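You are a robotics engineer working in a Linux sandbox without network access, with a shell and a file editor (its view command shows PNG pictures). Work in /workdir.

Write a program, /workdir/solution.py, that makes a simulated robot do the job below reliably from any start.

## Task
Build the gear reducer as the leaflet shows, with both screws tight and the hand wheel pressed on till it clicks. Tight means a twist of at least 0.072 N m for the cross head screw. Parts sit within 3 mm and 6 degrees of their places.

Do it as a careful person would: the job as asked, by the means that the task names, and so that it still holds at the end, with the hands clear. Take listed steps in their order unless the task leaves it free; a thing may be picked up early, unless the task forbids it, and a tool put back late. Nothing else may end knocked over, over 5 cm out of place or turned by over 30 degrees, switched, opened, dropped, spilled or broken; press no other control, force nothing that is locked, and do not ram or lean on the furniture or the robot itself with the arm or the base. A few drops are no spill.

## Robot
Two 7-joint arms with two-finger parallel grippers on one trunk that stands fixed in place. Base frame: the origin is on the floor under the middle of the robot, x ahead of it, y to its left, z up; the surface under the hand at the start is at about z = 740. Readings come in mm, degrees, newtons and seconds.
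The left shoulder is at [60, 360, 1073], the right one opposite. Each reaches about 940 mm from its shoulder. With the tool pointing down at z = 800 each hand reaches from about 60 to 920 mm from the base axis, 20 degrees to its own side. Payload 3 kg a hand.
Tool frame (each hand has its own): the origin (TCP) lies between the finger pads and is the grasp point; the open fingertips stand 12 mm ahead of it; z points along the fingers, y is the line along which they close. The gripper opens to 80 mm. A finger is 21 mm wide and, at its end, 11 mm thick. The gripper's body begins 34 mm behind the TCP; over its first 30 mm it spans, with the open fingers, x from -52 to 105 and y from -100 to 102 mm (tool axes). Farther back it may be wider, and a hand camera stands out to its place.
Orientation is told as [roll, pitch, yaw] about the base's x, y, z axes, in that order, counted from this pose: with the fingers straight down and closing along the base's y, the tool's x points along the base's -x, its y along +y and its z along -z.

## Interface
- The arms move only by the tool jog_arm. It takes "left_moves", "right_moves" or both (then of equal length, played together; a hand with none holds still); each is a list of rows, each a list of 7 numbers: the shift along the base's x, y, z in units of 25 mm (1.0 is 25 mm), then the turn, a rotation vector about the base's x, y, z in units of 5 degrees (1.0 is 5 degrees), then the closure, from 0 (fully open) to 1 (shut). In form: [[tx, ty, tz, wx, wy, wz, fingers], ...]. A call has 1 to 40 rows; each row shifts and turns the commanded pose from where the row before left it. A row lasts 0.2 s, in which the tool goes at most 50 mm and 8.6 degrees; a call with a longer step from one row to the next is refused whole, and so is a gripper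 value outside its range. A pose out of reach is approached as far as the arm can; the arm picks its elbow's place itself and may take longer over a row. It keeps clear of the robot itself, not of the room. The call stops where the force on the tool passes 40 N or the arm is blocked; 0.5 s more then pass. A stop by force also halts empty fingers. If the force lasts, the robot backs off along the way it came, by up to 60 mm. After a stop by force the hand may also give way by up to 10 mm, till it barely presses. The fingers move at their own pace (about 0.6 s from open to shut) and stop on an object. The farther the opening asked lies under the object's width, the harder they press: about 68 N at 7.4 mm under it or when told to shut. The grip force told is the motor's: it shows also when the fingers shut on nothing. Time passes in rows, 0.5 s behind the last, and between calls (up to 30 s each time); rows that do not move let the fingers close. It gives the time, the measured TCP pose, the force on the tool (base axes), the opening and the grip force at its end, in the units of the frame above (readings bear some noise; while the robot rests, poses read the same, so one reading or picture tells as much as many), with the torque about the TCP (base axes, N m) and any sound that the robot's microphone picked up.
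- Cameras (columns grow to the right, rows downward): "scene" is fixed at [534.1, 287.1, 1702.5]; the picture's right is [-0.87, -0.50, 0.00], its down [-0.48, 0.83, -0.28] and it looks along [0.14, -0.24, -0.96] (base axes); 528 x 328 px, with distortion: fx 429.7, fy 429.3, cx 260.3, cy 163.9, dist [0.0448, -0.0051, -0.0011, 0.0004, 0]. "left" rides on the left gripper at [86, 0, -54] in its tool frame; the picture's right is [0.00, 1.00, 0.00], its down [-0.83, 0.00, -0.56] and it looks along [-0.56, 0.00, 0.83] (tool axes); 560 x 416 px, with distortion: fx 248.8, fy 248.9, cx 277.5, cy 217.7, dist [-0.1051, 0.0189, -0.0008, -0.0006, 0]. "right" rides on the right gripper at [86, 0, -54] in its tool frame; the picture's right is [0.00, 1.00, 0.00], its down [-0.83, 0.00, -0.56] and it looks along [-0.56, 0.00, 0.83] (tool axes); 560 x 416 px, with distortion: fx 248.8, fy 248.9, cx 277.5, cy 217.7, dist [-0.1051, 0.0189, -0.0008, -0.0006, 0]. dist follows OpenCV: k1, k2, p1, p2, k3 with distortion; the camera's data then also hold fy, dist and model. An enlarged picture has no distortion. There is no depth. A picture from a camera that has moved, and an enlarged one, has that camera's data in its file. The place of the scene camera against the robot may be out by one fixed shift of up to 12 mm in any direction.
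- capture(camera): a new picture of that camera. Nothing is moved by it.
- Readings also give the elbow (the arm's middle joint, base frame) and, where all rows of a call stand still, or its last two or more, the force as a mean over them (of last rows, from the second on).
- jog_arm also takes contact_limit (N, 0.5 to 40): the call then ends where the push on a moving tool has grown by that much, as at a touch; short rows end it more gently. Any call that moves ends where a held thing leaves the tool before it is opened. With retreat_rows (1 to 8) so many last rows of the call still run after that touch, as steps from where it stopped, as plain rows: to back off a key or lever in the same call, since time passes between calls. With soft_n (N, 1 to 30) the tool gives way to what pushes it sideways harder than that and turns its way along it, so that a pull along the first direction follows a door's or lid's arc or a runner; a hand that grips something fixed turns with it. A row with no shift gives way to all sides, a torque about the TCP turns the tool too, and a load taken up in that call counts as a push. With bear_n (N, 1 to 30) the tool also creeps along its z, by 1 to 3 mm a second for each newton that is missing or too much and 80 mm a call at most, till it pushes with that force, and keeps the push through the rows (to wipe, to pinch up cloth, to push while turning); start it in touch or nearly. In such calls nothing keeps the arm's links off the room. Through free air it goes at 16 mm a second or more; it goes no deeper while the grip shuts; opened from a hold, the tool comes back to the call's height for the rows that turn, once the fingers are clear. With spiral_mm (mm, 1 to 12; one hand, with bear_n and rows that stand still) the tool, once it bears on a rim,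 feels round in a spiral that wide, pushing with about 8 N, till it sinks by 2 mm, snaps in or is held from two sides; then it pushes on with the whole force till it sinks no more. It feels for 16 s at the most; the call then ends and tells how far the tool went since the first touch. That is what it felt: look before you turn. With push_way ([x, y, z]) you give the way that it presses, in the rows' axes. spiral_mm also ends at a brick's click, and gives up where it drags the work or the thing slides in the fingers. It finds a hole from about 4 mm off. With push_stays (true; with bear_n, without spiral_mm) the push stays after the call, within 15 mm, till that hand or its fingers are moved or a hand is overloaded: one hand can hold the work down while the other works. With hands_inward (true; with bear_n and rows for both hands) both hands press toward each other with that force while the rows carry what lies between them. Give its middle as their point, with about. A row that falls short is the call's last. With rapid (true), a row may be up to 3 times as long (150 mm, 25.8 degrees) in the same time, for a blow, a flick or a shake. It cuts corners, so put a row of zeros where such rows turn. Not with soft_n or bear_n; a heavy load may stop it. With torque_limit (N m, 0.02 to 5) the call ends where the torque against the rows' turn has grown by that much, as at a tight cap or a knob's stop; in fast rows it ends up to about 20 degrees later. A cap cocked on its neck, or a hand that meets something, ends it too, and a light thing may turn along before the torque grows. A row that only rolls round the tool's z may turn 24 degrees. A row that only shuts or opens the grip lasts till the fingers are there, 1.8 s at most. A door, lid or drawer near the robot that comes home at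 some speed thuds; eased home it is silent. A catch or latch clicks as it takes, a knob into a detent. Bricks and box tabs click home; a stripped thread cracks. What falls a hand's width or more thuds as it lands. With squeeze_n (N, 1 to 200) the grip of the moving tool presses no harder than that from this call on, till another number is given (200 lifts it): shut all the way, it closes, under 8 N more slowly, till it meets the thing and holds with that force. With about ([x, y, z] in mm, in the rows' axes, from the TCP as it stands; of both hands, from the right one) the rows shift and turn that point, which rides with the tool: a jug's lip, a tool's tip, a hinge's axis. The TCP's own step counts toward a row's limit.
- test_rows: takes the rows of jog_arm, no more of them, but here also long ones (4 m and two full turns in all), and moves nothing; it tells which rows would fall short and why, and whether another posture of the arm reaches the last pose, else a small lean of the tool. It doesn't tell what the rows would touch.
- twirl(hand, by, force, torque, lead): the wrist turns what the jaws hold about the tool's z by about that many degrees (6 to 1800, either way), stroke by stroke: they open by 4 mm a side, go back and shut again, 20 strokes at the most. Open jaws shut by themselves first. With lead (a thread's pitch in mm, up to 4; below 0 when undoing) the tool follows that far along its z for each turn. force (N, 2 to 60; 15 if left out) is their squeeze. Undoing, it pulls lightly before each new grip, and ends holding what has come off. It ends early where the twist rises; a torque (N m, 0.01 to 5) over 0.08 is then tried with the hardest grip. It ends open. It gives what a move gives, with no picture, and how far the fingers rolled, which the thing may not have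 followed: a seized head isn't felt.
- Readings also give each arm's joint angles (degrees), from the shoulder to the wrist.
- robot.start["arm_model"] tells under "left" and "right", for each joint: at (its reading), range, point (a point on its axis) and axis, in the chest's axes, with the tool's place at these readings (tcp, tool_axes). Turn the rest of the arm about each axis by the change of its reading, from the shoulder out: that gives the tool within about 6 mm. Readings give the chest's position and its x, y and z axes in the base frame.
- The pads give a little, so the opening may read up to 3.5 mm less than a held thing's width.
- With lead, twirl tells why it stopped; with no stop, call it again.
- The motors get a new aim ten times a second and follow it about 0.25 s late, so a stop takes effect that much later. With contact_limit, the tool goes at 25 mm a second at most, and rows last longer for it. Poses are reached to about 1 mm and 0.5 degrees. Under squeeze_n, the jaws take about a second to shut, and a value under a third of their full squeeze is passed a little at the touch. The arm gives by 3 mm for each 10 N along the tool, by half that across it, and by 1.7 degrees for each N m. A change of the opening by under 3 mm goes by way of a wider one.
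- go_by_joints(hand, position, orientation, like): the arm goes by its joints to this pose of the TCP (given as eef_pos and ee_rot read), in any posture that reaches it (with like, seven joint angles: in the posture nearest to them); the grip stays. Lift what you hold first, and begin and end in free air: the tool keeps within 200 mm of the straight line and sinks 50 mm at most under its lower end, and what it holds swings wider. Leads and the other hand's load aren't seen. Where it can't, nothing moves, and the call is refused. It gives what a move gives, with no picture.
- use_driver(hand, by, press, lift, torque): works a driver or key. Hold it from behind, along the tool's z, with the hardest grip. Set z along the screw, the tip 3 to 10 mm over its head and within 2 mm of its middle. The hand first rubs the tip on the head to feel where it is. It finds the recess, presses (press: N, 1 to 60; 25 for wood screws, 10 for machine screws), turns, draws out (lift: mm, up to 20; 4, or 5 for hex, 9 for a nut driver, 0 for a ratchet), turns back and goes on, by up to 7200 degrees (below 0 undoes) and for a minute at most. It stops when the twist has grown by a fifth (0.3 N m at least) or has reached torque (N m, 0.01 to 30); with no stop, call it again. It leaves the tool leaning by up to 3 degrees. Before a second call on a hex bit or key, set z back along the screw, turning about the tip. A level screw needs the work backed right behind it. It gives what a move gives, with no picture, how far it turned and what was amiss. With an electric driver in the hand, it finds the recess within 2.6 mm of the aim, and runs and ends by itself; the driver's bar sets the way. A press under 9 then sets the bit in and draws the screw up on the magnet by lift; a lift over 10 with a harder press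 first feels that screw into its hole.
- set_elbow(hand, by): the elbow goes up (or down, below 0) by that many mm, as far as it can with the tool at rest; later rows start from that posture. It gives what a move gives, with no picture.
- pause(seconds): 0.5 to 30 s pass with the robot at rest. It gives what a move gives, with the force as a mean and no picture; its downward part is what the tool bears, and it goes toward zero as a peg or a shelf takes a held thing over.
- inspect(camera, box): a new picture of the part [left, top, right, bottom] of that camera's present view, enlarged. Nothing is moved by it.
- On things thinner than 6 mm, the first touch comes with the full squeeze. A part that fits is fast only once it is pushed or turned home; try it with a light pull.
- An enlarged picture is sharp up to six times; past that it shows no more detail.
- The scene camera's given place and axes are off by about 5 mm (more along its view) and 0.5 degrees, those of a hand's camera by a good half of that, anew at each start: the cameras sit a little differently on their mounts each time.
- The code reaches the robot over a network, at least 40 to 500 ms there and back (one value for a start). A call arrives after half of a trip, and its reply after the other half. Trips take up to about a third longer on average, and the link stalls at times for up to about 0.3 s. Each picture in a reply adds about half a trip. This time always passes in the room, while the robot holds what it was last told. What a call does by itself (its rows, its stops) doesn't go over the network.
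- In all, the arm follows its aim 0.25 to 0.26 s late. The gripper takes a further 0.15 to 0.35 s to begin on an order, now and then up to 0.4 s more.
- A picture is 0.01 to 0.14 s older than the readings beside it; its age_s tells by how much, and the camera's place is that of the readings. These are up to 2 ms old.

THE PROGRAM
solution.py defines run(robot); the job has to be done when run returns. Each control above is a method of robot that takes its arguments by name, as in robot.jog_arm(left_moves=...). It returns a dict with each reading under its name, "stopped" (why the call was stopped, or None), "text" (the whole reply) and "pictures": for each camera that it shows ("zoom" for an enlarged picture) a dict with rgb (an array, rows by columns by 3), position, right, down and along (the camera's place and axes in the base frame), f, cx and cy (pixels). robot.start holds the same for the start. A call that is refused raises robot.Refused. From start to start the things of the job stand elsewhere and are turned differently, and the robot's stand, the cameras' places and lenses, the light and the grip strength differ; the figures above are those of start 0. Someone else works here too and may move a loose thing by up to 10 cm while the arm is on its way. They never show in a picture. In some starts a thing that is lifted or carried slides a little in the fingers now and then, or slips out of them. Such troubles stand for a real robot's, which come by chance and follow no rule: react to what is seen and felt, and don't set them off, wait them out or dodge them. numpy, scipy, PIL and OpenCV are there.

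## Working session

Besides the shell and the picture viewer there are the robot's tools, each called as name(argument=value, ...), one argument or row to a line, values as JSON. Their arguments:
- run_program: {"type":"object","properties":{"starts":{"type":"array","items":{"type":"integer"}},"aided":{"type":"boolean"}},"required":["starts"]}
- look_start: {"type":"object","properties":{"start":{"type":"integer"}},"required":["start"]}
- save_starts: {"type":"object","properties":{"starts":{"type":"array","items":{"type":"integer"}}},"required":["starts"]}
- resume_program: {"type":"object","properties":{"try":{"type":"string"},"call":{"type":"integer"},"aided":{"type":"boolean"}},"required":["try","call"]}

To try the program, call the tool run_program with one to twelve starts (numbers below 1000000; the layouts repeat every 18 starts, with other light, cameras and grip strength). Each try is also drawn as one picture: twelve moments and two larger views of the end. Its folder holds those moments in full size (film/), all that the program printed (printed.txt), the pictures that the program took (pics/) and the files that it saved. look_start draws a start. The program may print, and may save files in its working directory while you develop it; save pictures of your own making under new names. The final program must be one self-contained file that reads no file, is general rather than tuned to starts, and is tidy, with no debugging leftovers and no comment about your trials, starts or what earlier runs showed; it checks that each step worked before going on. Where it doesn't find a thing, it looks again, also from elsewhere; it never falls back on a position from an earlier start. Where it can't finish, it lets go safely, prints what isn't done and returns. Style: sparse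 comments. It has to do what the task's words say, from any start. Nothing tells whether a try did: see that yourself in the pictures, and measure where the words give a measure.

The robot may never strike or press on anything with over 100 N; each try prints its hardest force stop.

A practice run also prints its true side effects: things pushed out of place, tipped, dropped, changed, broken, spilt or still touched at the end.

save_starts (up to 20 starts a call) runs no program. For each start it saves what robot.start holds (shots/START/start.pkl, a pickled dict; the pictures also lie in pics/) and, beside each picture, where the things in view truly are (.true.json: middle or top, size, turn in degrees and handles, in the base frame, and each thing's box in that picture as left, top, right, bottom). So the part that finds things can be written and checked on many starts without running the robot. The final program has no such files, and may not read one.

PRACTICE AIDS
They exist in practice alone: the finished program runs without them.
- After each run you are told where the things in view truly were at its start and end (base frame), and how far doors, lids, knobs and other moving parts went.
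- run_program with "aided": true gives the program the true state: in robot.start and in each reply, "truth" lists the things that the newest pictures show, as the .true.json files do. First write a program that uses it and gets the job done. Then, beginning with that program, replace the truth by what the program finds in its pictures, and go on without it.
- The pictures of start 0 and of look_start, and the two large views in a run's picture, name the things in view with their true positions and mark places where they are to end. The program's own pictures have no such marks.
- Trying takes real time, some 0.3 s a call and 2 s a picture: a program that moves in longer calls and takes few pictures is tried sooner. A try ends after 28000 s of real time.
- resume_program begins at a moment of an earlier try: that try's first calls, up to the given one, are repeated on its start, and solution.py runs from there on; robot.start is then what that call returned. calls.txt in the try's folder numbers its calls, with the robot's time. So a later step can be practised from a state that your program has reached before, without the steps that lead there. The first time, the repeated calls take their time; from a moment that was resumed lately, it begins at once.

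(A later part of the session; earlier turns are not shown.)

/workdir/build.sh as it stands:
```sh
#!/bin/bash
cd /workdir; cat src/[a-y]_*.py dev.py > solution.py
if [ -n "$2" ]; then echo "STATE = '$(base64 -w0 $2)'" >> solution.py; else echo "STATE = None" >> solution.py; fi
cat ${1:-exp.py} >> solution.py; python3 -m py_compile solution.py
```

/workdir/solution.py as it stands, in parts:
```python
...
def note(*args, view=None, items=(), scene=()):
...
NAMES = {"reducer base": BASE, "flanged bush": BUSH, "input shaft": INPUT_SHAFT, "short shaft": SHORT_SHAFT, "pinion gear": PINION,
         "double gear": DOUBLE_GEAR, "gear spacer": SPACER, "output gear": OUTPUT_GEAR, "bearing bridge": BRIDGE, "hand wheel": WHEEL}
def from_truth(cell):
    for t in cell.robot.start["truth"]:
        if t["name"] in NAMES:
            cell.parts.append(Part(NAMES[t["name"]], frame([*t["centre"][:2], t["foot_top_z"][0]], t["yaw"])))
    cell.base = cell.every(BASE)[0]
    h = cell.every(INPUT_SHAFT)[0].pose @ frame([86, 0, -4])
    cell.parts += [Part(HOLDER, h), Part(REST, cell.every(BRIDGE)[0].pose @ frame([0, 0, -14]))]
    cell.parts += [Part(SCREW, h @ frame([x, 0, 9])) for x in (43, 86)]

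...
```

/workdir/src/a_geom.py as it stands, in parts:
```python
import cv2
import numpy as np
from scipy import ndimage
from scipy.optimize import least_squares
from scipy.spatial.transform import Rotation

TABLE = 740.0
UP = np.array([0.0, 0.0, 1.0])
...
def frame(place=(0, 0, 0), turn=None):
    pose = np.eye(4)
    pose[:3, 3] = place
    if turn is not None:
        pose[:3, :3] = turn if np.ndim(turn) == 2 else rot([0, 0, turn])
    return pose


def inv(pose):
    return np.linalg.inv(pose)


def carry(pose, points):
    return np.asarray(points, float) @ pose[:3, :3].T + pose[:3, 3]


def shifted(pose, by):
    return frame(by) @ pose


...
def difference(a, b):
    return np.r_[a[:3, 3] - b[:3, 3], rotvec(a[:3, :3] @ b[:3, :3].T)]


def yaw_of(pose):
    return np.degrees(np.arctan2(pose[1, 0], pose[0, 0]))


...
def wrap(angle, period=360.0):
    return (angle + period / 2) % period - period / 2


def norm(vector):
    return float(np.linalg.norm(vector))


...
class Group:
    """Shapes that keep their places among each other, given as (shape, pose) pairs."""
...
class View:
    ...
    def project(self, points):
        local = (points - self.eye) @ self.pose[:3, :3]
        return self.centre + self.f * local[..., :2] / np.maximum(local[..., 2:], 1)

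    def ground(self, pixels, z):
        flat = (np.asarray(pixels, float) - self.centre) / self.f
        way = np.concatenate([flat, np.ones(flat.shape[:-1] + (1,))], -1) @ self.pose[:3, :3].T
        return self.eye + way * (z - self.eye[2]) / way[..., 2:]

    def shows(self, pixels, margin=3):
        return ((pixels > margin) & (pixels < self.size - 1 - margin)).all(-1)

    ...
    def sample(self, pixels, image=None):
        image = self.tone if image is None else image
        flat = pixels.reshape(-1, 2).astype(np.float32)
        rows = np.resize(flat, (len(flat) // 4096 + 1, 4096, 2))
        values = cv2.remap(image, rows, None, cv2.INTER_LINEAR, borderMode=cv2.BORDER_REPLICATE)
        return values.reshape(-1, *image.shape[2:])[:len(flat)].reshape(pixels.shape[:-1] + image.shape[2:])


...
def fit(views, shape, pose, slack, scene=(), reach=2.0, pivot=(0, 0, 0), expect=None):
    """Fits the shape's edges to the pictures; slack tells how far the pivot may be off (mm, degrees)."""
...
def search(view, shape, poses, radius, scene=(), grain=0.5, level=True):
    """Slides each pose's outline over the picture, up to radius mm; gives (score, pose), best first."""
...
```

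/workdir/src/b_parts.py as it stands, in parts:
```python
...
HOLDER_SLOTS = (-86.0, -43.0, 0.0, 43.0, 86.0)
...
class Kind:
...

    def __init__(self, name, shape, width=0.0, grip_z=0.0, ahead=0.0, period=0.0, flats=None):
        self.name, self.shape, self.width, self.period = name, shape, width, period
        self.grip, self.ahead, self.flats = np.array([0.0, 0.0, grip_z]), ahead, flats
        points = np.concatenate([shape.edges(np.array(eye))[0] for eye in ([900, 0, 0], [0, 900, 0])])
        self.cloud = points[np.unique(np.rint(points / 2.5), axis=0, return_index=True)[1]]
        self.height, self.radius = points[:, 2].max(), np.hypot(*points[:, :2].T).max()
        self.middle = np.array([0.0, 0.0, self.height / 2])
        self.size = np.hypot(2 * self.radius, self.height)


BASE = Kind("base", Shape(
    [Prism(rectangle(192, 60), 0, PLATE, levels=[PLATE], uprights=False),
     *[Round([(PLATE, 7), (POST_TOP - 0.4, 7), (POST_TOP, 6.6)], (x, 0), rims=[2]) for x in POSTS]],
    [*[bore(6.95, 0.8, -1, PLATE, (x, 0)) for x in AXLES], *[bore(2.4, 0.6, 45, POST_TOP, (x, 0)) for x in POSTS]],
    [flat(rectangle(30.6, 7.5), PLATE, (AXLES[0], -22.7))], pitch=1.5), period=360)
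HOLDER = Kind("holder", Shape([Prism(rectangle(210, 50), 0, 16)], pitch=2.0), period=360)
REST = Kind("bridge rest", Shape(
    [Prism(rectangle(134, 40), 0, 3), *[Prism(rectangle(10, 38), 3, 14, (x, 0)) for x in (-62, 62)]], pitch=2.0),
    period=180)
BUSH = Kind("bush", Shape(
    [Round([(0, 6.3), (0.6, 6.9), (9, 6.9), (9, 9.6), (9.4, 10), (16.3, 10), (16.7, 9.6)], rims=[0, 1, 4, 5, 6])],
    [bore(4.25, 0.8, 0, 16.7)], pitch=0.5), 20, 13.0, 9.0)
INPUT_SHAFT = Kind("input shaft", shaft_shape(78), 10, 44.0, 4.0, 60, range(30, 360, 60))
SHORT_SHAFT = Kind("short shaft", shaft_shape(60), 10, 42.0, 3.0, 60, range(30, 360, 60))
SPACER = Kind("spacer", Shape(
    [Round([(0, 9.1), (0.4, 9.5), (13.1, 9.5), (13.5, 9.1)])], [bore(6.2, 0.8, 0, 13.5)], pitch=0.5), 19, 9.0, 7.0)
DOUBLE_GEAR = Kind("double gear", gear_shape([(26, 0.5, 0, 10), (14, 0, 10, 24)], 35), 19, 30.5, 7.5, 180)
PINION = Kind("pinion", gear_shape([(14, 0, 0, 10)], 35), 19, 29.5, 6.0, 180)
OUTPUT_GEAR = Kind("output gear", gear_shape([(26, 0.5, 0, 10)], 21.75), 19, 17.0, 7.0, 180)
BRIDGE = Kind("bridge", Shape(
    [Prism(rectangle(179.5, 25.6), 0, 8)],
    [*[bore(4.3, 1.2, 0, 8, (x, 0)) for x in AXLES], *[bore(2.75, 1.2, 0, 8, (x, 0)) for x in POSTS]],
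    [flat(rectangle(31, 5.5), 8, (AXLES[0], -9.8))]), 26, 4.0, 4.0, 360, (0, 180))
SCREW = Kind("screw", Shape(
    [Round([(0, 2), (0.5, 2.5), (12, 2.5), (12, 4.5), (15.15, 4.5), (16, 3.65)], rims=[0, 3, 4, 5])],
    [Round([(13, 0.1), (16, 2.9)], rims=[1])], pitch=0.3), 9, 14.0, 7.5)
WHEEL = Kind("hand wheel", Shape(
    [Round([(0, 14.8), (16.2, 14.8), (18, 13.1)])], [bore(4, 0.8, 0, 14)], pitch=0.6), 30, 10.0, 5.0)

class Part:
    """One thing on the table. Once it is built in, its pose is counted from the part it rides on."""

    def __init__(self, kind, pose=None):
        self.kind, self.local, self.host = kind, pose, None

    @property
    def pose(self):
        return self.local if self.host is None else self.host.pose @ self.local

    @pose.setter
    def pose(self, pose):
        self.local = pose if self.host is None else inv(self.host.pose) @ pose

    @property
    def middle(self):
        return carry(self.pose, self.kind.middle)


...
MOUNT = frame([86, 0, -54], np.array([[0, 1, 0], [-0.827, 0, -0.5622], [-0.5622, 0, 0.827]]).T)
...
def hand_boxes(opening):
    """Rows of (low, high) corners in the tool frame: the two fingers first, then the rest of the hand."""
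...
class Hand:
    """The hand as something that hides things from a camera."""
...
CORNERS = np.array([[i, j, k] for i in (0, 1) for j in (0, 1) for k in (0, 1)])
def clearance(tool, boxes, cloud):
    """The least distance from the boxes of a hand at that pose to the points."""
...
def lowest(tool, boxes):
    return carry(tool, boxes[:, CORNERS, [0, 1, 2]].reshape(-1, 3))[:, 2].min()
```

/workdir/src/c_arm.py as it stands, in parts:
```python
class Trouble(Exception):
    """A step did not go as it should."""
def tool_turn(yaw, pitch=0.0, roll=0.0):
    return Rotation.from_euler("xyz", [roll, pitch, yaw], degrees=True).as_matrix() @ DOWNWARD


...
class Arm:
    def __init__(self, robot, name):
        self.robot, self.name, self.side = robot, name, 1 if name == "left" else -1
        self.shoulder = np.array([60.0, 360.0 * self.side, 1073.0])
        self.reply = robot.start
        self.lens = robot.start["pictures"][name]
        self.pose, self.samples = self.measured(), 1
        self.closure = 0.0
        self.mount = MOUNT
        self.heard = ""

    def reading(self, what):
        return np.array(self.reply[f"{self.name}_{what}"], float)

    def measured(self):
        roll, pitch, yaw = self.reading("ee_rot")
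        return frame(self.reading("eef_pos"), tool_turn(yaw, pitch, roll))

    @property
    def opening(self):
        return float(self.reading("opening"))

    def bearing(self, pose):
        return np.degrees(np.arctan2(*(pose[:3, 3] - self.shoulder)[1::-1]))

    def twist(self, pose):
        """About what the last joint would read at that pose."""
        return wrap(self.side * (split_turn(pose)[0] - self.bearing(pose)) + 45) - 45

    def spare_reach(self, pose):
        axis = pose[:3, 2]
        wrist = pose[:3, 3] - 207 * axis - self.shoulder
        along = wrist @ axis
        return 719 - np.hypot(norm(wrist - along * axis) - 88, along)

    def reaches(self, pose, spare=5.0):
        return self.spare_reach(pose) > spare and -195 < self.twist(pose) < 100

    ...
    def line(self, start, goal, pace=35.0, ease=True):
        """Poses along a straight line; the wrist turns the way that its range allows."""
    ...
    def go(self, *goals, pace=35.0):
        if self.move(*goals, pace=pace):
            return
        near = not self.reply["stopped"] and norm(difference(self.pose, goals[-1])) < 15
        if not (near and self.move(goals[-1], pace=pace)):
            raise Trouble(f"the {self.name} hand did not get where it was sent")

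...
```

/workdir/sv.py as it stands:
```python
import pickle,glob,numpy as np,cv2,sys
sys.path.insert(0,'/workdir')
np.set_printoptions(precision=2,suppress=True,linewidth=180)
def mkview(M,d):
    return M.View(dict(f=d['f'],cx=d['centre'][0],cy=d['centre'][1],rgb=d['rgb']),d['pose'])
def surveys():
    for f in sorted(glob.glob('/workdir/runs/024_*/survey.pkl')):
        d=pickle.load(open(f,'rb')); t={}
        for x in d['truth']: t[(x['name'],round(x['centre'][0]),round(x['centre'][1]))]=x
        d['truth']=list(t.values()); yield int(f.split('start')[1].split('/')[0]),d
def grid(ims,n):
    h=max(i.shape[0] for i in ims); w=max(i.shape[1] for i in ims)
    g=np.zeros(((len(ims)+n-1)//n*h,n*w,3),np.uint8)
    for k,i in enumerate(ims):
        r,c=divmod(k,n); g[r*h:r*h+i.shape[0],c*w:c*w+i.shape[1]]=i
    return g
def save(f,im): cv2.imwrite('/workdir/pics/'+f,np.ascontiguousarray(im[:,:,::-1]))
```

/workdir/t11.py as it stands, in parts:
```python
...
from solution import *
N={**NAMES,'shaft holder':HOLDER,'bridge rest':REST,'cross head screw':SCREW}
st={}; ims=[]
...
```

View /workdir/pics/s.png

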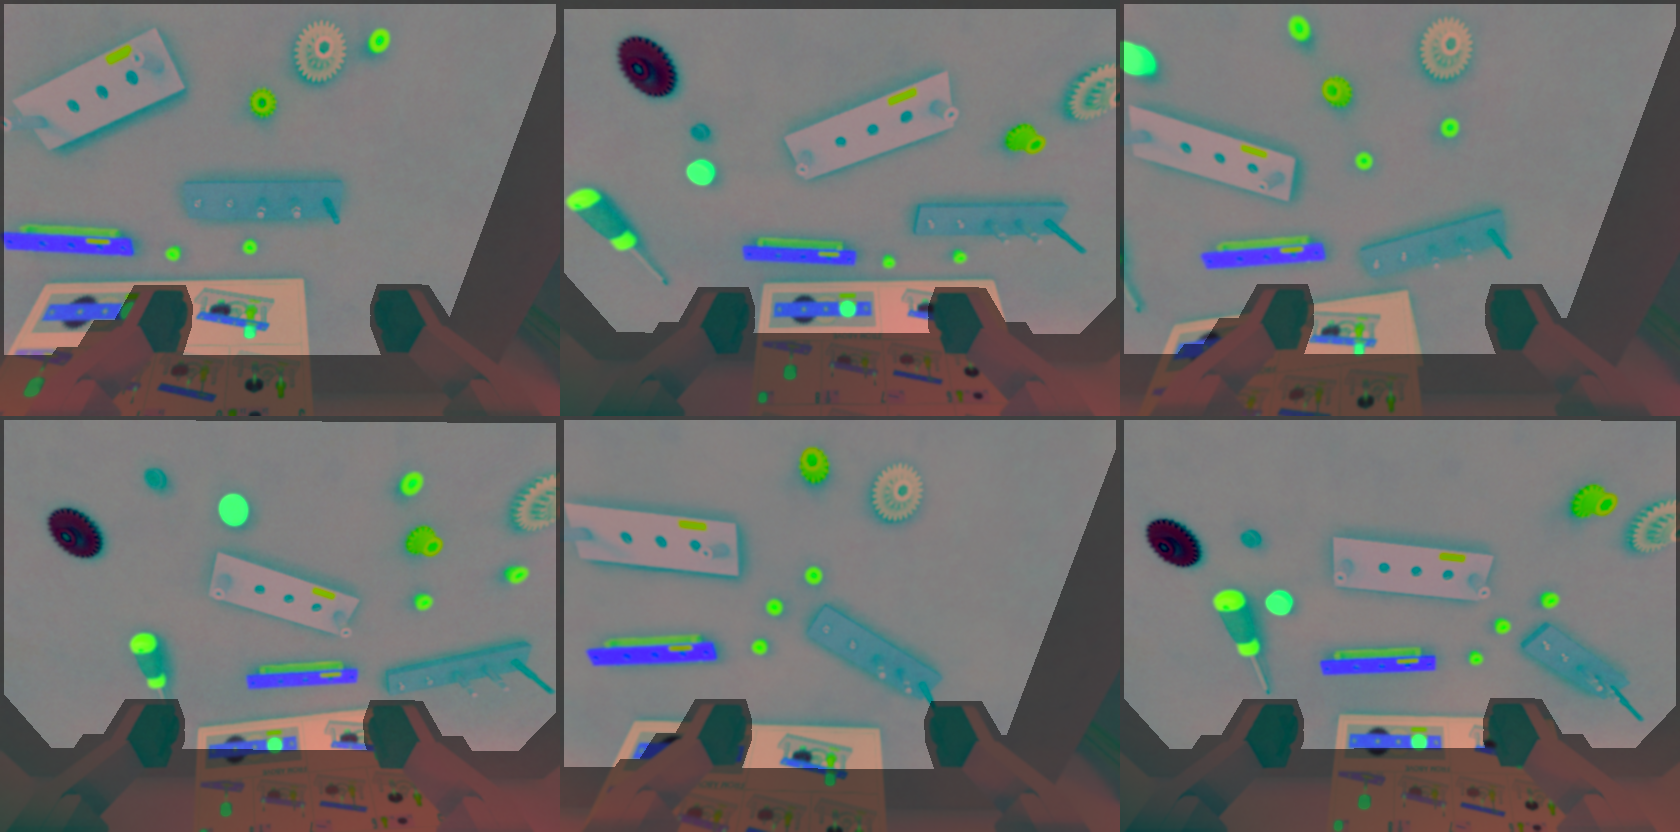

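```bash
cd /workdir && python3 - <<'E'
import re
p='src/b_parts.py'; s=open(p).read()
s=s.replace('''    def __init__(self, name, shape, width=0.0, grip_z=0.0, ahead=0.0, period=0.0, flats=None):
        self.name, self.shape, self.width, self.period = name, shape, width, period
''','''    def __init__(self, name, shape, width=0.0, grip_z=0.0, ahead=0.0, period=0.0, flats=None):
        self.name, self.shape, self.width, self.period = name, shape, width, period
''')
s=s.replace('''

class Part:
    """One thing on the table. Once it is built in, its pose is counted from the part it rides on."""

    def __init__(self, kind, pose=None):
        self.kind, self.local, self.host = kind, pose, None

    @property
    def pose(self):
        return self.local if self.host is None else self.host.pose @ self.local
''','''
# Logarithms of lightness, red over green and blue over green, each against the bare table.
COLOURS = {BASE: (0.22, 0.02, 0.03), HOLDER: (-0.4, 0.01, 0.04), BRIDGE: (-0.32, -0.22, 0.41),
           BUSH: (-0.28, 0.31, -0.3), SPACER: (-0.85, 0.02, 0.01), PINION: (-0.3, 0.18, -0.72),
           DOUBLE_GEAR: (0.14, 0.04, -0.02), OUTPUT_GEAR: (-0.48, -0.38, -0.25), WHEEL: (-0.44, 0.75, -0.02),
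           INPUT_SHAFT: (-0.85, 0.02, 0.02), SHORT_SHAFT: (-0.1, 0.02, 0.035), SCREW: (-0.1, 0.02, 0.035)}


class Part:
    """One thing of the kit. Its pose is counted from the part it rides on, and is None while not known."""

    def __init__(self, kind, pose=None, host=None):
        self.kind, self.local, self.host = kind, pose, host

    @property
    def known(self):
        return self.local is not None and (self.host is None or self.host.known)

    def forget(self):
        self.local = self.host = None

    @property
    def pose(self):
        return self.local if self.host is None else self.host.pose @ self.local
''')
open(p,'w').write(s)

p='src/c_arm.py'; s=open(p).read()
s=s.replace('''        self.heard = ""

''','''        self.heard = ""
        self.part = self.hold = None

''',1)
s=s.replace('''    def bearing(self, pose):''','''    @property
    def loaded(self):
        return self.part is not None and self.opening > self.part.kind.width / 2

    def bearing(self, pose):''',1)
open(p,'w').write(s)
E
cat > src/d_cell.py <<'E'


# ---------------------------------------------------------------- the work place

WORK_AREA = np.array([[540.0, -480.0], [1100.0, 560.0]])
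GRID = np.stack(np.meshgrid(*[np.arange(low, high, 4.0) for low, high in WORK_AREA.T], indexing="ij"), -1)


def raised(pose, height):
    return shifted(pose, height * UP)


class Cell:
    """What is known of the table, and how the hands get about on it."""

    def __init__(self, robot):
        self.arms = [Arm(robot, "left"), Arm(robot, "right")]
        self.base, self.holder = Part(BASE), Part(HOLDER)
        loose = (BRIDGE, DOUBLE_GEAR, OUTPUT_GEAR, PINION, WHEEL, SPACER, BUSH, BUSH, BUSH)
        stored = (INPUT_SHAFT, SHORT_SHAFT, SHORT_SHAFT, SCREW, SCREW)
        self.parts = [self.base, self.holder, *map(Part, loose),
                      *[Part(kind, frame([x, 0, 9 if kind is SCREW else 4]), self.holder)
                        for kind, x in zip(stored, HOLDER_SLOTS)]]
        self.floor_plan = np.zeros(GRID.shape[:2], int)
        self.clutter = np.zeros((0, 3))

    def every(self, kind):
        return [part for part in self.parts if part.kind is kind]

    def group(self, host, without=()):
        """The part with all that rides on it, as one shape."""
        riders = [(part.kind.shape, part.local) for part in self.parts if part.host is host and part not in without]
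        return Group([(host.kind.shape, np.eye(4)), *riders]) if riders else host.kind.shape

    def others(self, point, radius, without=()):
        return [part for part in self.parts if part.known and part not in without
                and norm((part.middle - point)[:2]) < radius + part.kind.size / 2]

    def cloud(self, point, radius, without=()):
        clouds = [carry(part.pose, part.kind.cloud) for part in self.others(point, radius, without)]
        cloud = np.concatenate([self.clutter, *clouds])
        return cloud[np.hypot(*(cloud - point)[:, :2].T) < radius]

    def scene(self, arm, point, without=()):
        """What may hide things near the point from that hand's camera."""
        near = [(part.kind.shape, part.pose) for part in self.others(point, 60, without)]
        held = [(arm.part.kind.shape, arm.pose @ inv(arm.hold))] if arm.loaded else []
        return [(Hand(arm.opening), arm.pose), *held, *near]

    def park(self, arm):
        goal = frame([430, 450 * arm.side, 960], tool_turn(0))
        if norm(difference(goal, arm.pose)[:3]) > 20:
            self.fly(arm, goal)

    def travel(self, arm, goal):
        self.park(self.arms[self.arms[0] is arm])
        self.fly(arm, goal)

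    def fly(self, arm, goal):
        """Up, across at the lowest height that clears everything, and down."""
        boxes = hand_boxes(max(arm.opening, 80 * (1 - arm.closure)))
        if arm.loaded:
            load = carry(inv(arm.hold), arm.part.kind.cloud)
            boxes = np.concatenate([boxes, [[load.min(0), load.max(0)]]])
        start = arm.pose
        way = difference(goal, start)
        cloud = self.cloud(start[:3, 3] + way[:3] / 2, norm(way[:2]) / 2 + 170)
        floor = TABLE + (42 if norm(way[:2]) > 25 or norm(way[3:]) > 20 else 0)
        heights = min(start[2, 3], goal[2, 3]) + np.arange(0, 170, 10)
        for height, room in itertools.product(heights, [12]), itertools.product(heights, [3]):
            pass
E
python3 - <<'E'
p='/workdir/src/d_cell.py'; s=open(p).read()
s=s[:s.index('        heights = min(start[2, 3]')]
s+='''        best = (-np.inf, [])
        for height in min(start[2, 3], goal[2, 3]) + np.arange(0, 170, 10):
            ends = [raised(pose, max(0, height - pose[2, 3])) for pose in (start, goal)]
            path = [ends[0], *arm.line(*ends, pace=12, ease=False)]
            room = min(min(clearance(pose, boxes, cloud), lowest(pose, boxes) - floor + 12) for pose in path)
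            if room > best[0] + 1:
                best = (room, ends)
            if room > 12:
                break
        if best[0] < 1:
            raise Trouble(f"there is no free way for the {arm.name} hand")
        stops = [start, *best[1], goal]
        arm.go(*[b for a, b in zip(stops, stops[1:]) if norm(difference(a, b)) > 0.01])

    def pose_cost(self, arm, tool, opening, cloud, target):
        """How awkward a pose of the hand is: for reach, for room round the hand and for the camera's view."""
        if not (arm.reaches(tool) and arm.reaches(raised(tool, 70))):
            return np.inf
        boxes = hand_boxes(opening)
        if lowest(tool, boxes) < TABLE + 0.9 or (gap := clearance(tool, boxes, cloud)) < 1.5:
            return np.inf
        eye = carry(raised(tool, 20), MOUNT[:3, 3])
        way = (eye - target) / norm(eye - target)
        along = (cloud - target) @ way
        sight = np.linalg.norm(cloud - target - along[:, None] * way, axis=1)[along > 14].min(initial=15.0)
        return (20 / min(gap, 15) + (15 - sight) / 4 + max(0, 20 - arm.spare_reach(tool)) / 5
                + max(0, abs(arm.twist(tool) + 45) - 100) / 30)

    def plan(self, part, seat, turns, arms=None, rough=False):
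        """The best (cost, arm, hold, turn about the seat's axis) for taking the part to the seat."""
        kind = part.kind
        here, there = (self.cloud(pose[:3, 3], 190, [part]) for pose in (part.pose, seat))
        best = (np.inf, None, None, None)
        for arm in arms or self.arms:
            known = {}
            for penalty, style, spin, hold in holds(kind, rough):
                tool = part.pose @ hold
                cost = penalty + abs(arm.twist(tool) - arm.twist(arm.pose)) / 200
                if cost + 2.6 < best[0]:
                    cost += self.pose_cost(arm, tool, kind.width + 14, here, carry(part.pose, kind.grip))
                for turn in turns if cost + 1.3 < best[0] else ():
                    key = (style, round(spin + turn) % 360)
                    if key not in known:
                        goal = seat @ frame(turn=turn) @ hold
                        known[key] = (self.pose_cost(arm, goal, kind.width + 6, there, carry(seat, kind.middle)),
                                      arm.twist(goal))
                    total = cost + known[key][0] + abs(known[key][1] - arm.twist(tool)) / 200
                    if total < best[0]:
                        best = (total, arm, hold, turn)
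        return best

    def free_spots(self, part):
        """Bare places of the table for setting the part down, the handiest first."""
        cloud = self.cloud(np.array([750.0, 0, TABLE]), 700, [part])
        room = cKDTree(np.concatenate([cloud[:, :2], GRID[self.floor_plan <= 0]])).query
        points = GRID[::5, ::5].reshape(-1, 2)
        spare = room(points)[0] - part.kind.radius * (0.5 if part.kind is BRIDGE else 1)
        merit = np.minimum(spare, 60) - np.abs(points[:, 0] - 660) / 4 - np.linalg.norm(points - part.middle[:2], axis=1) / 12
        return [frame([*points[i], TABLE]) for i in np.argsort(-merit)[:6] if spare[i] > 20]


@functools.cache
def holds(kind, rough):
    """Ways to hold a part, as (penalty, style, spin, tool pose in the part's frame); rough ones only shift it."""
    far = kind is BRIDGE
    offsets = (0, 20, -20, 40, -40, 60, -60)[:7 if rough else 3] if far else [0]
    rolls = (0, 4, -4, 8, -8, 12, -12)[:7 if rough else 3] if far else [0]
    found = []
    for style in itertools.product((0, 8, -8, 16, -16, 24, -24, 32, -32, 40), rolls, offsets):
        pitch, roll, offset = style
        for spin in kind.flats or range(0, 360, 10):
            turn = tool_turn(spin, pitch, roll)
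            hold = frame(kind.grip + [offset, 0, 0] - kind.ahead * turn[:, 2], turn)
            if clearance(hold, hand_boxes(kind.width + 5), kind.cloud) > 0.5:
                found.append((abs(pitch) / 3 + abs(roll) + abs(offset) / 6, style, spin, hold))
    return sorted(found, key=lambda entry: entry[0])
'''
open(p,'w').write(s)
p='/workdir/src/a_geom.py'; s=open(p).read()
s=s.replace('''import cv2
import numpy as np
from scipy import ndimage
from scipy.optimize import least_squares
''','''import functools
import itertools

import cv2
import numpy as np
from scipy import ndimage
from scipy.spatial import cKDTree
''')
open(p,'w').write(s)
E
cat > src/e_find.py <<'E'


# ---------------------------------------------------------------- finding things

LOOKOUTS = ((1, 690, -20, 1020, 3), (0, 700, 280, 1010, 3), (1, 700, -220, 1000, 4), (0, 720, 130, 990, 10),
            (0, 620, 420, 1000, 0), (1, 600, -100, 960, 0), (0, 600, 160, 960, 0), (1, 750, -120, 980, 16))


def silhouette(view, points, grow=0):
    mask = np.zeros(view.rgb.shape[:2], np.uint8)
    cv2.fillConvexPoly(mask, cv2.convexHull(np.rint(view.project(points)).astype(np.int32)), 1)
    return ndimage.maximum_filter(mask, 2 * grow + 1) > 0


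class Overview:
    """A wide picture of the table, with each pixel's colour told against the bare table's."""

    def __init__(self, arm):
        self.view = view = arm.look()
        pixels = np.stack(np.meshgrid(*map(np.arange, view.size)), -1)
        places = view.ground(pixels, TABLE)[..., :2]
        self.valid = ((places > WORK_AREA[0]) & (places < WORK_AREA[1])).all(-1) & view.shows(pixels)
        for box in Hand(arm.opening).boxes:
            self.valid &= ~silhouette(view, carry(arm.pose, box[CORNERS, [0, 1, 2]]), 5)
        if arm.loaded:
            self.valid &= ~silhouette(view, carry(arm.pose @ inv(arm.hold), arm.part.kind.cloud), 12)
        tone = np.log(view.tone)
        u, v = np.moveaxis(2 * pixels / view.size - 1, -1, 0)
        terms = np.stack([u ** i * v ** j for i in range(5) for j in range(5 - i)], -1)
        table = np.median(tone[self.valid], 0)
        for limit in (0.25, 0.15, 0.1, 0.07, 0.07):
            bare = self.valid & (np.abs(tone - table).max(-1) < limit)
            table = terms @ np.linalg.lstsq(terms[bare][::7], tone[bare][::7], rcond=0.02)[0]
        self.colour = (tone - table) @ np.array([[1, 1, 1], [3, -3, 0], [0, -3, 3]]).T / 3
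        self.bare = (np.abs(self.colour - [-0.1, 0, 0]) < [0.2, 0.03, 0.03]).all(-1)

    def covered(self, parts, grow):
        masks = [silhouette(self.view, carry(part.pose, part.kind.cloud), grow) for part in parts if part.known]
        return np.any([np.zeros_like(self.valid), *masks], 0)

    def like(self, kind):
        light, *tint = COLOURS[kind]
        spread = 0.025 + 0.3 * norm(tint)
        return (np.abs(self.colour - COLOURS[kind]) < [0.14 + 0.15 * abs(light) + spread, spread, spread]).all(-1)

    def blobs(self, kind, taken):
        """Patches of the kind's colour and about its size, as (misfit, middle, heading of the long side)."""
        view, found = self.view, []
        mask = self.like(kind) & ~self.bare & self.valid & ~taken
        labels, count = ndimage.label(ndimage.gaussian_filter(mask.astype(float), 1 + min(kind.radius, 28) / 14) > 0.4)
        for label in range(1, count + 1):
            blob = ndimage.binary_fill_holes(labels == label)
            points = view.ground(np.argwhere(blob)[:, ::-1], TABLE + kind.seen_at)
            middle, (length, width), heading = cv2.minAreaRect(points[:, :2].astype(np.float32))
            heading += 90 * (width > length)
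            model = silhouette(view, carry(frame([*middle, TABLE], heading), kind.cloud))
            ring = ndimage.maximum_filter(blob, 15) & ~ndimage.maximum_filter(blob, 9) & ~taken
            misfit = abs(np.log(blob.sum() / max(model.sum(), 1))) + 1.5 * np.mean(~(self.bare & self.valid)[ring])
            if misfit < 1.3:
                found.append((misfit, middle, heading))
        return sorted(found)


class Eyes:
    """Finds the parts and measures how they stand."""

    def __init__(self, cell):
        self.cell = cell
        self.rounds = 0

    def missing(self):
        held = [arm.part for arm in self.cell.arms]
        return [part for part in self.cell.parts if part.local is None and part not in held]

    def survey(self, needed, least=1):
        """Looks over the table from one place after another till the needed parts are found."""
        cell = self.cell
        for count, (index, x, y, z, pitch) in enumerate(LOOKOUTS):
            if count >= least and all(part.known for part in needed):
                return
            arm = cell.arms[index]
            if arm.part is None:
                arm.closure = 0.0
            cell.travel(arm, frame([x, y, z], tool_turn(0, pitch)))
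            self.take_stock(arm, Overview(arm))
        for part in needed:
            if not part.known:
                raise Trouble(f"the {part.kind.name} is nowhere to be seen")

    def take_stock(self, arm, over):
        cell = self.cell
        for part in cell.parts:
            if part.known and part.host is None and part.kind in COLOURS:
                shown = over.covered([part], 0) & over.valid
                if shown.sum() > 40 and over.bare[shown].mean() > 0.6:
                    part.forget()
        for part in self.missing():
            for misfit, middle, heading in over.blobs(part.kind, over.covered(cell.parts, 3))[:3]:
                note("blob", part.kind.name, misfit, np.array(middle), heading)
                if self.identify(arm, part, middle, heading):
                    break
            if part.kind is BRIDGE and part.known and part.pose[2, 3] > TABLE + 7 and not cell.every(REST):
                cell.parts.append(Part(REST, raised(part.pose, -14)))
        self.chart(over)

    def identify(self, arm, part, middle, heading):
        """Tells by an enlarged picture whether the part stands at that place."""
        kind = part.kind
        turns = heading + np.add.outer([0, 180], [-4, -2, 0, 2, 4]).ravel() if kind.period == 360 else kind.turns
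        levels = (0, 14) if kind is BRIDGE else [0]
        poses = [frame([*middle, TABLE + level], turn) for level in levels for turn in turns]
        centre = carry(poses[0], kind.middle)
        view = arm.look(centre, kind.size + 30)
        shape, scene = self.cell.group(part), self.cell.scene(arm, centre, [part])
        score, pose = search(view, shape, poses, 6 + kind.size / 10, scene, grain=1.0)[0]
        found = fit([view], shape, pose, [5, 5, 1, 0.2, 0.2, 4], scene, 2.5, kind.middle)
        note("identify", kind.name, score, found.support, found.pose[:3, 3], yaw_of(found.pose), view=view, items=[(shape, found.pose)], scene=scene)
        if found.support > 0.5 and score > 0.2:
            part.pose = frame([*found.pose[:2, 3], pose[2, 3]], yaw_of(found.pose))
        return part.known

    def chart(self, over):
        """Whatever else hides the table is taken for an obstacle with steep sides."""
        cell, view = self.cell, over.view
        pixels = view.project(np.dstack([GRID, np.full(GRID.shape[:2], TABLE)]))
        other = ndimage.binary_opening(~over.bare & ~over.covered(cell.parts, 6), iterations=2)
        bare, other = (view.shows(pixels) & (view.sample(pixels, (mask & over.valid).astype(np.float32)) > 0.9)
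                       for mask in (~other, other))
        cell.floor_plan[other & (cell.floor_plan == 0)] = -1
        cell.floor_plan[bare] = 1
        nearest = ndimage.distance_transform_edt(cell.floor_plan == 0, return_distances=False, return_indices=True)
        depth = 4 * ndimage.distance_transform_edt(cell.floor_plan[tuple(nearest)] < 0)
        edge = (depth > 0) & (depth < 100)
        cell.clutter = np.c_[GRID[edge], TABLE + 2.75 * depth[edge]]
E
python3 - <<'E'
p='/workdir/src/b_parts.py'; s=open(p).read()
s=s.replace('''        self.size = np.hypot(2 * self.radius, self.height)
''','''        self.size = np.hypot(2 * self.radius, self.height)
        self.seen_at = 14.0 if period == 360 else self.height / 2
        self.turns = [0] if period in (0, 360) else np.arange(0, period, 3.0 if period > 60 else 6.0)
''')
open(p,'w').write(s)
E
cat > t12.py <<'E'
from sv import *
import solution as M
from solution import *
N={**NAMES,'shaft holder':HOLDER,'cross head screw':SCREW}
class FA:
    loaded=False; part=None
    def __init__(s,vd): s.v=mkview(M,vd); s.pose=vd['tool']; s.opening=vd['opening']
    def look(s,*a): return s.v
good={};bad={};miss={}
for s,d in surveys():
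    for k,vd in enumerate(d['views']):
        o=Overview(FA(vd)); v=o.v=o.view
        for K in (BASE,HOLDER,BRIDGE,DOUBLE_GEAR,OUTPUT_GEAR,PINION,WHEEL,SPACER,BUSH):
            T=[t for t in d['truth'] if N.get(t['name']) is K]
            if K is HOLDER:
                t=[t for t in d['truth'] if t['name']=='input shaft'][0]; P=frame(t['centre'],t['yaw'])@frame([86,0,0]); T=[dict(centre=P[:3,3],yaw=t['yaw'],foot_top_z=[740])]
            B=o.blobs(K,np.zeros_like(o.valid)); hit=set()
            for m,c,h in B:
                e=[norm(np.subtract(c,t['centre'][:2])) for t in T]; i=int(np.argmin(e))
                if e[i]<K.radius+10: good.setdefault(K.name,[]).append((m,e[i],abs(wrap(h-T[i]['yaw'],180)))); hit.add(i)
                else: bad.setdefault(K.name,[]).append((round(m,2),s,k,int(c[0]),int(c[1])))
            for i,t in enumerate(T):
                pts=carry(frame([*t['centre'][:2],t['foot_top_z'][0]],t['yaw']),K.cloud)
                if i not in hit and v.shows(v.project(pts)).all() and o.valid[silhouette(v,pts)].all(): miss.setdefault(K.name,[]).append((s,k))
for n,a in good.items():
    a=np.array(a); print(n,len(a),'misfit',np.percentile(a[:,0],[50,90,100]),'err',np.percentile(a[:,1],[50,90,100]),'yaw',np.percentile(a[:,2],[50,90,100]),'miss',miss.get(n),'\n    false',len(bad.get(n,[])),sorted(bad.get(n,[]))[:4])
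E
echo > exp0.py; ./build.sh exp0.py && time python3 t12.py
```

```text
holder 56 misfit [0.11 0.75 1.17] err [ 4.97 49.2  74.44] yaw [0.74 1.92 3.25] miss None 
    false 0 []
bridge 68 misfit [0.63 0.93 1.2 ] err [ 4.23  8.16 21.44] yaw [0.36 0.81 1.49] miss None 
    false 3 [(np.float64(1.2), 110, 3, 995, -42), (np.float64(1.21), 111, 4, 951, 59), (np.float64(1.28), 110, 2, 992, -81)]
double gear 42 misfit [0.46 0.97 1.2 ] err [ 3.98  7.06 16.02] yaw [39.65 81.92 87.99] miss None 
    false 45 [(np.float64(0.56), 111, 2, 913, -7), (np.float64(0.7), 111, 2, 920, 347), (np.float64(0.76), 110, 0, 932, -38), (np.float64(0.79), 116, 0, 1000, 191)]
pinion 44 misfit [0.45 0.6  1.24] err [1.64 3.03 5.59] yaw [21.09 40.7  88.27] miss None 
    false 0 []
bush 159 misfit [0.2  0.5  1.04] err [3.44 6.   9.62] yaw [35.99 79.63 89.67] miss None 
    false 99 [(np.float64(0.44), 110, 5, 828, -321), (np.float64(0.45), 114, 5, 816, -223), (np.float64(0.45), 115, 1, 880, -181), (np.float64(0.51), 115, 5, 882, -181)]
base 54 misfit [0.55 1.08 1.23] err [ 2.31 31.02 55.7 ] yaw [0.22 0.48 0.9 ] miss None 
    false 1 [(np.float64(1.12), 112, 1, 987, 245)]
output gear 41 misfit [0.27 0.53 0.96] err [ 2.5   4.89 10.38] yaw [32.69 75.14 86.88] miss None 
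    false 0 []
hand wheel 50 misfit [0.3  0.49 0.98] err [1.74 2.94 4.66] yaw [47.68 76.95 86.65] miss None 
    false 0 []
spacer 51 misfit [0.23 0.4  1.26] err [1.73 3.82 9.  ] yaw [33.99 76.88 86.54] miss None 
    false 89 [(np.float64(0.41), 122, 3, 960, 402), (np.float64(0.51), 117, 1, 797, 145), (np.float64(0.53), 112, 1, 832, 212), (np.float64(0.55), 115, 1, 881, 211)]
real	2m26.210s
user	2m46.108s
sys	0m1.539s
```

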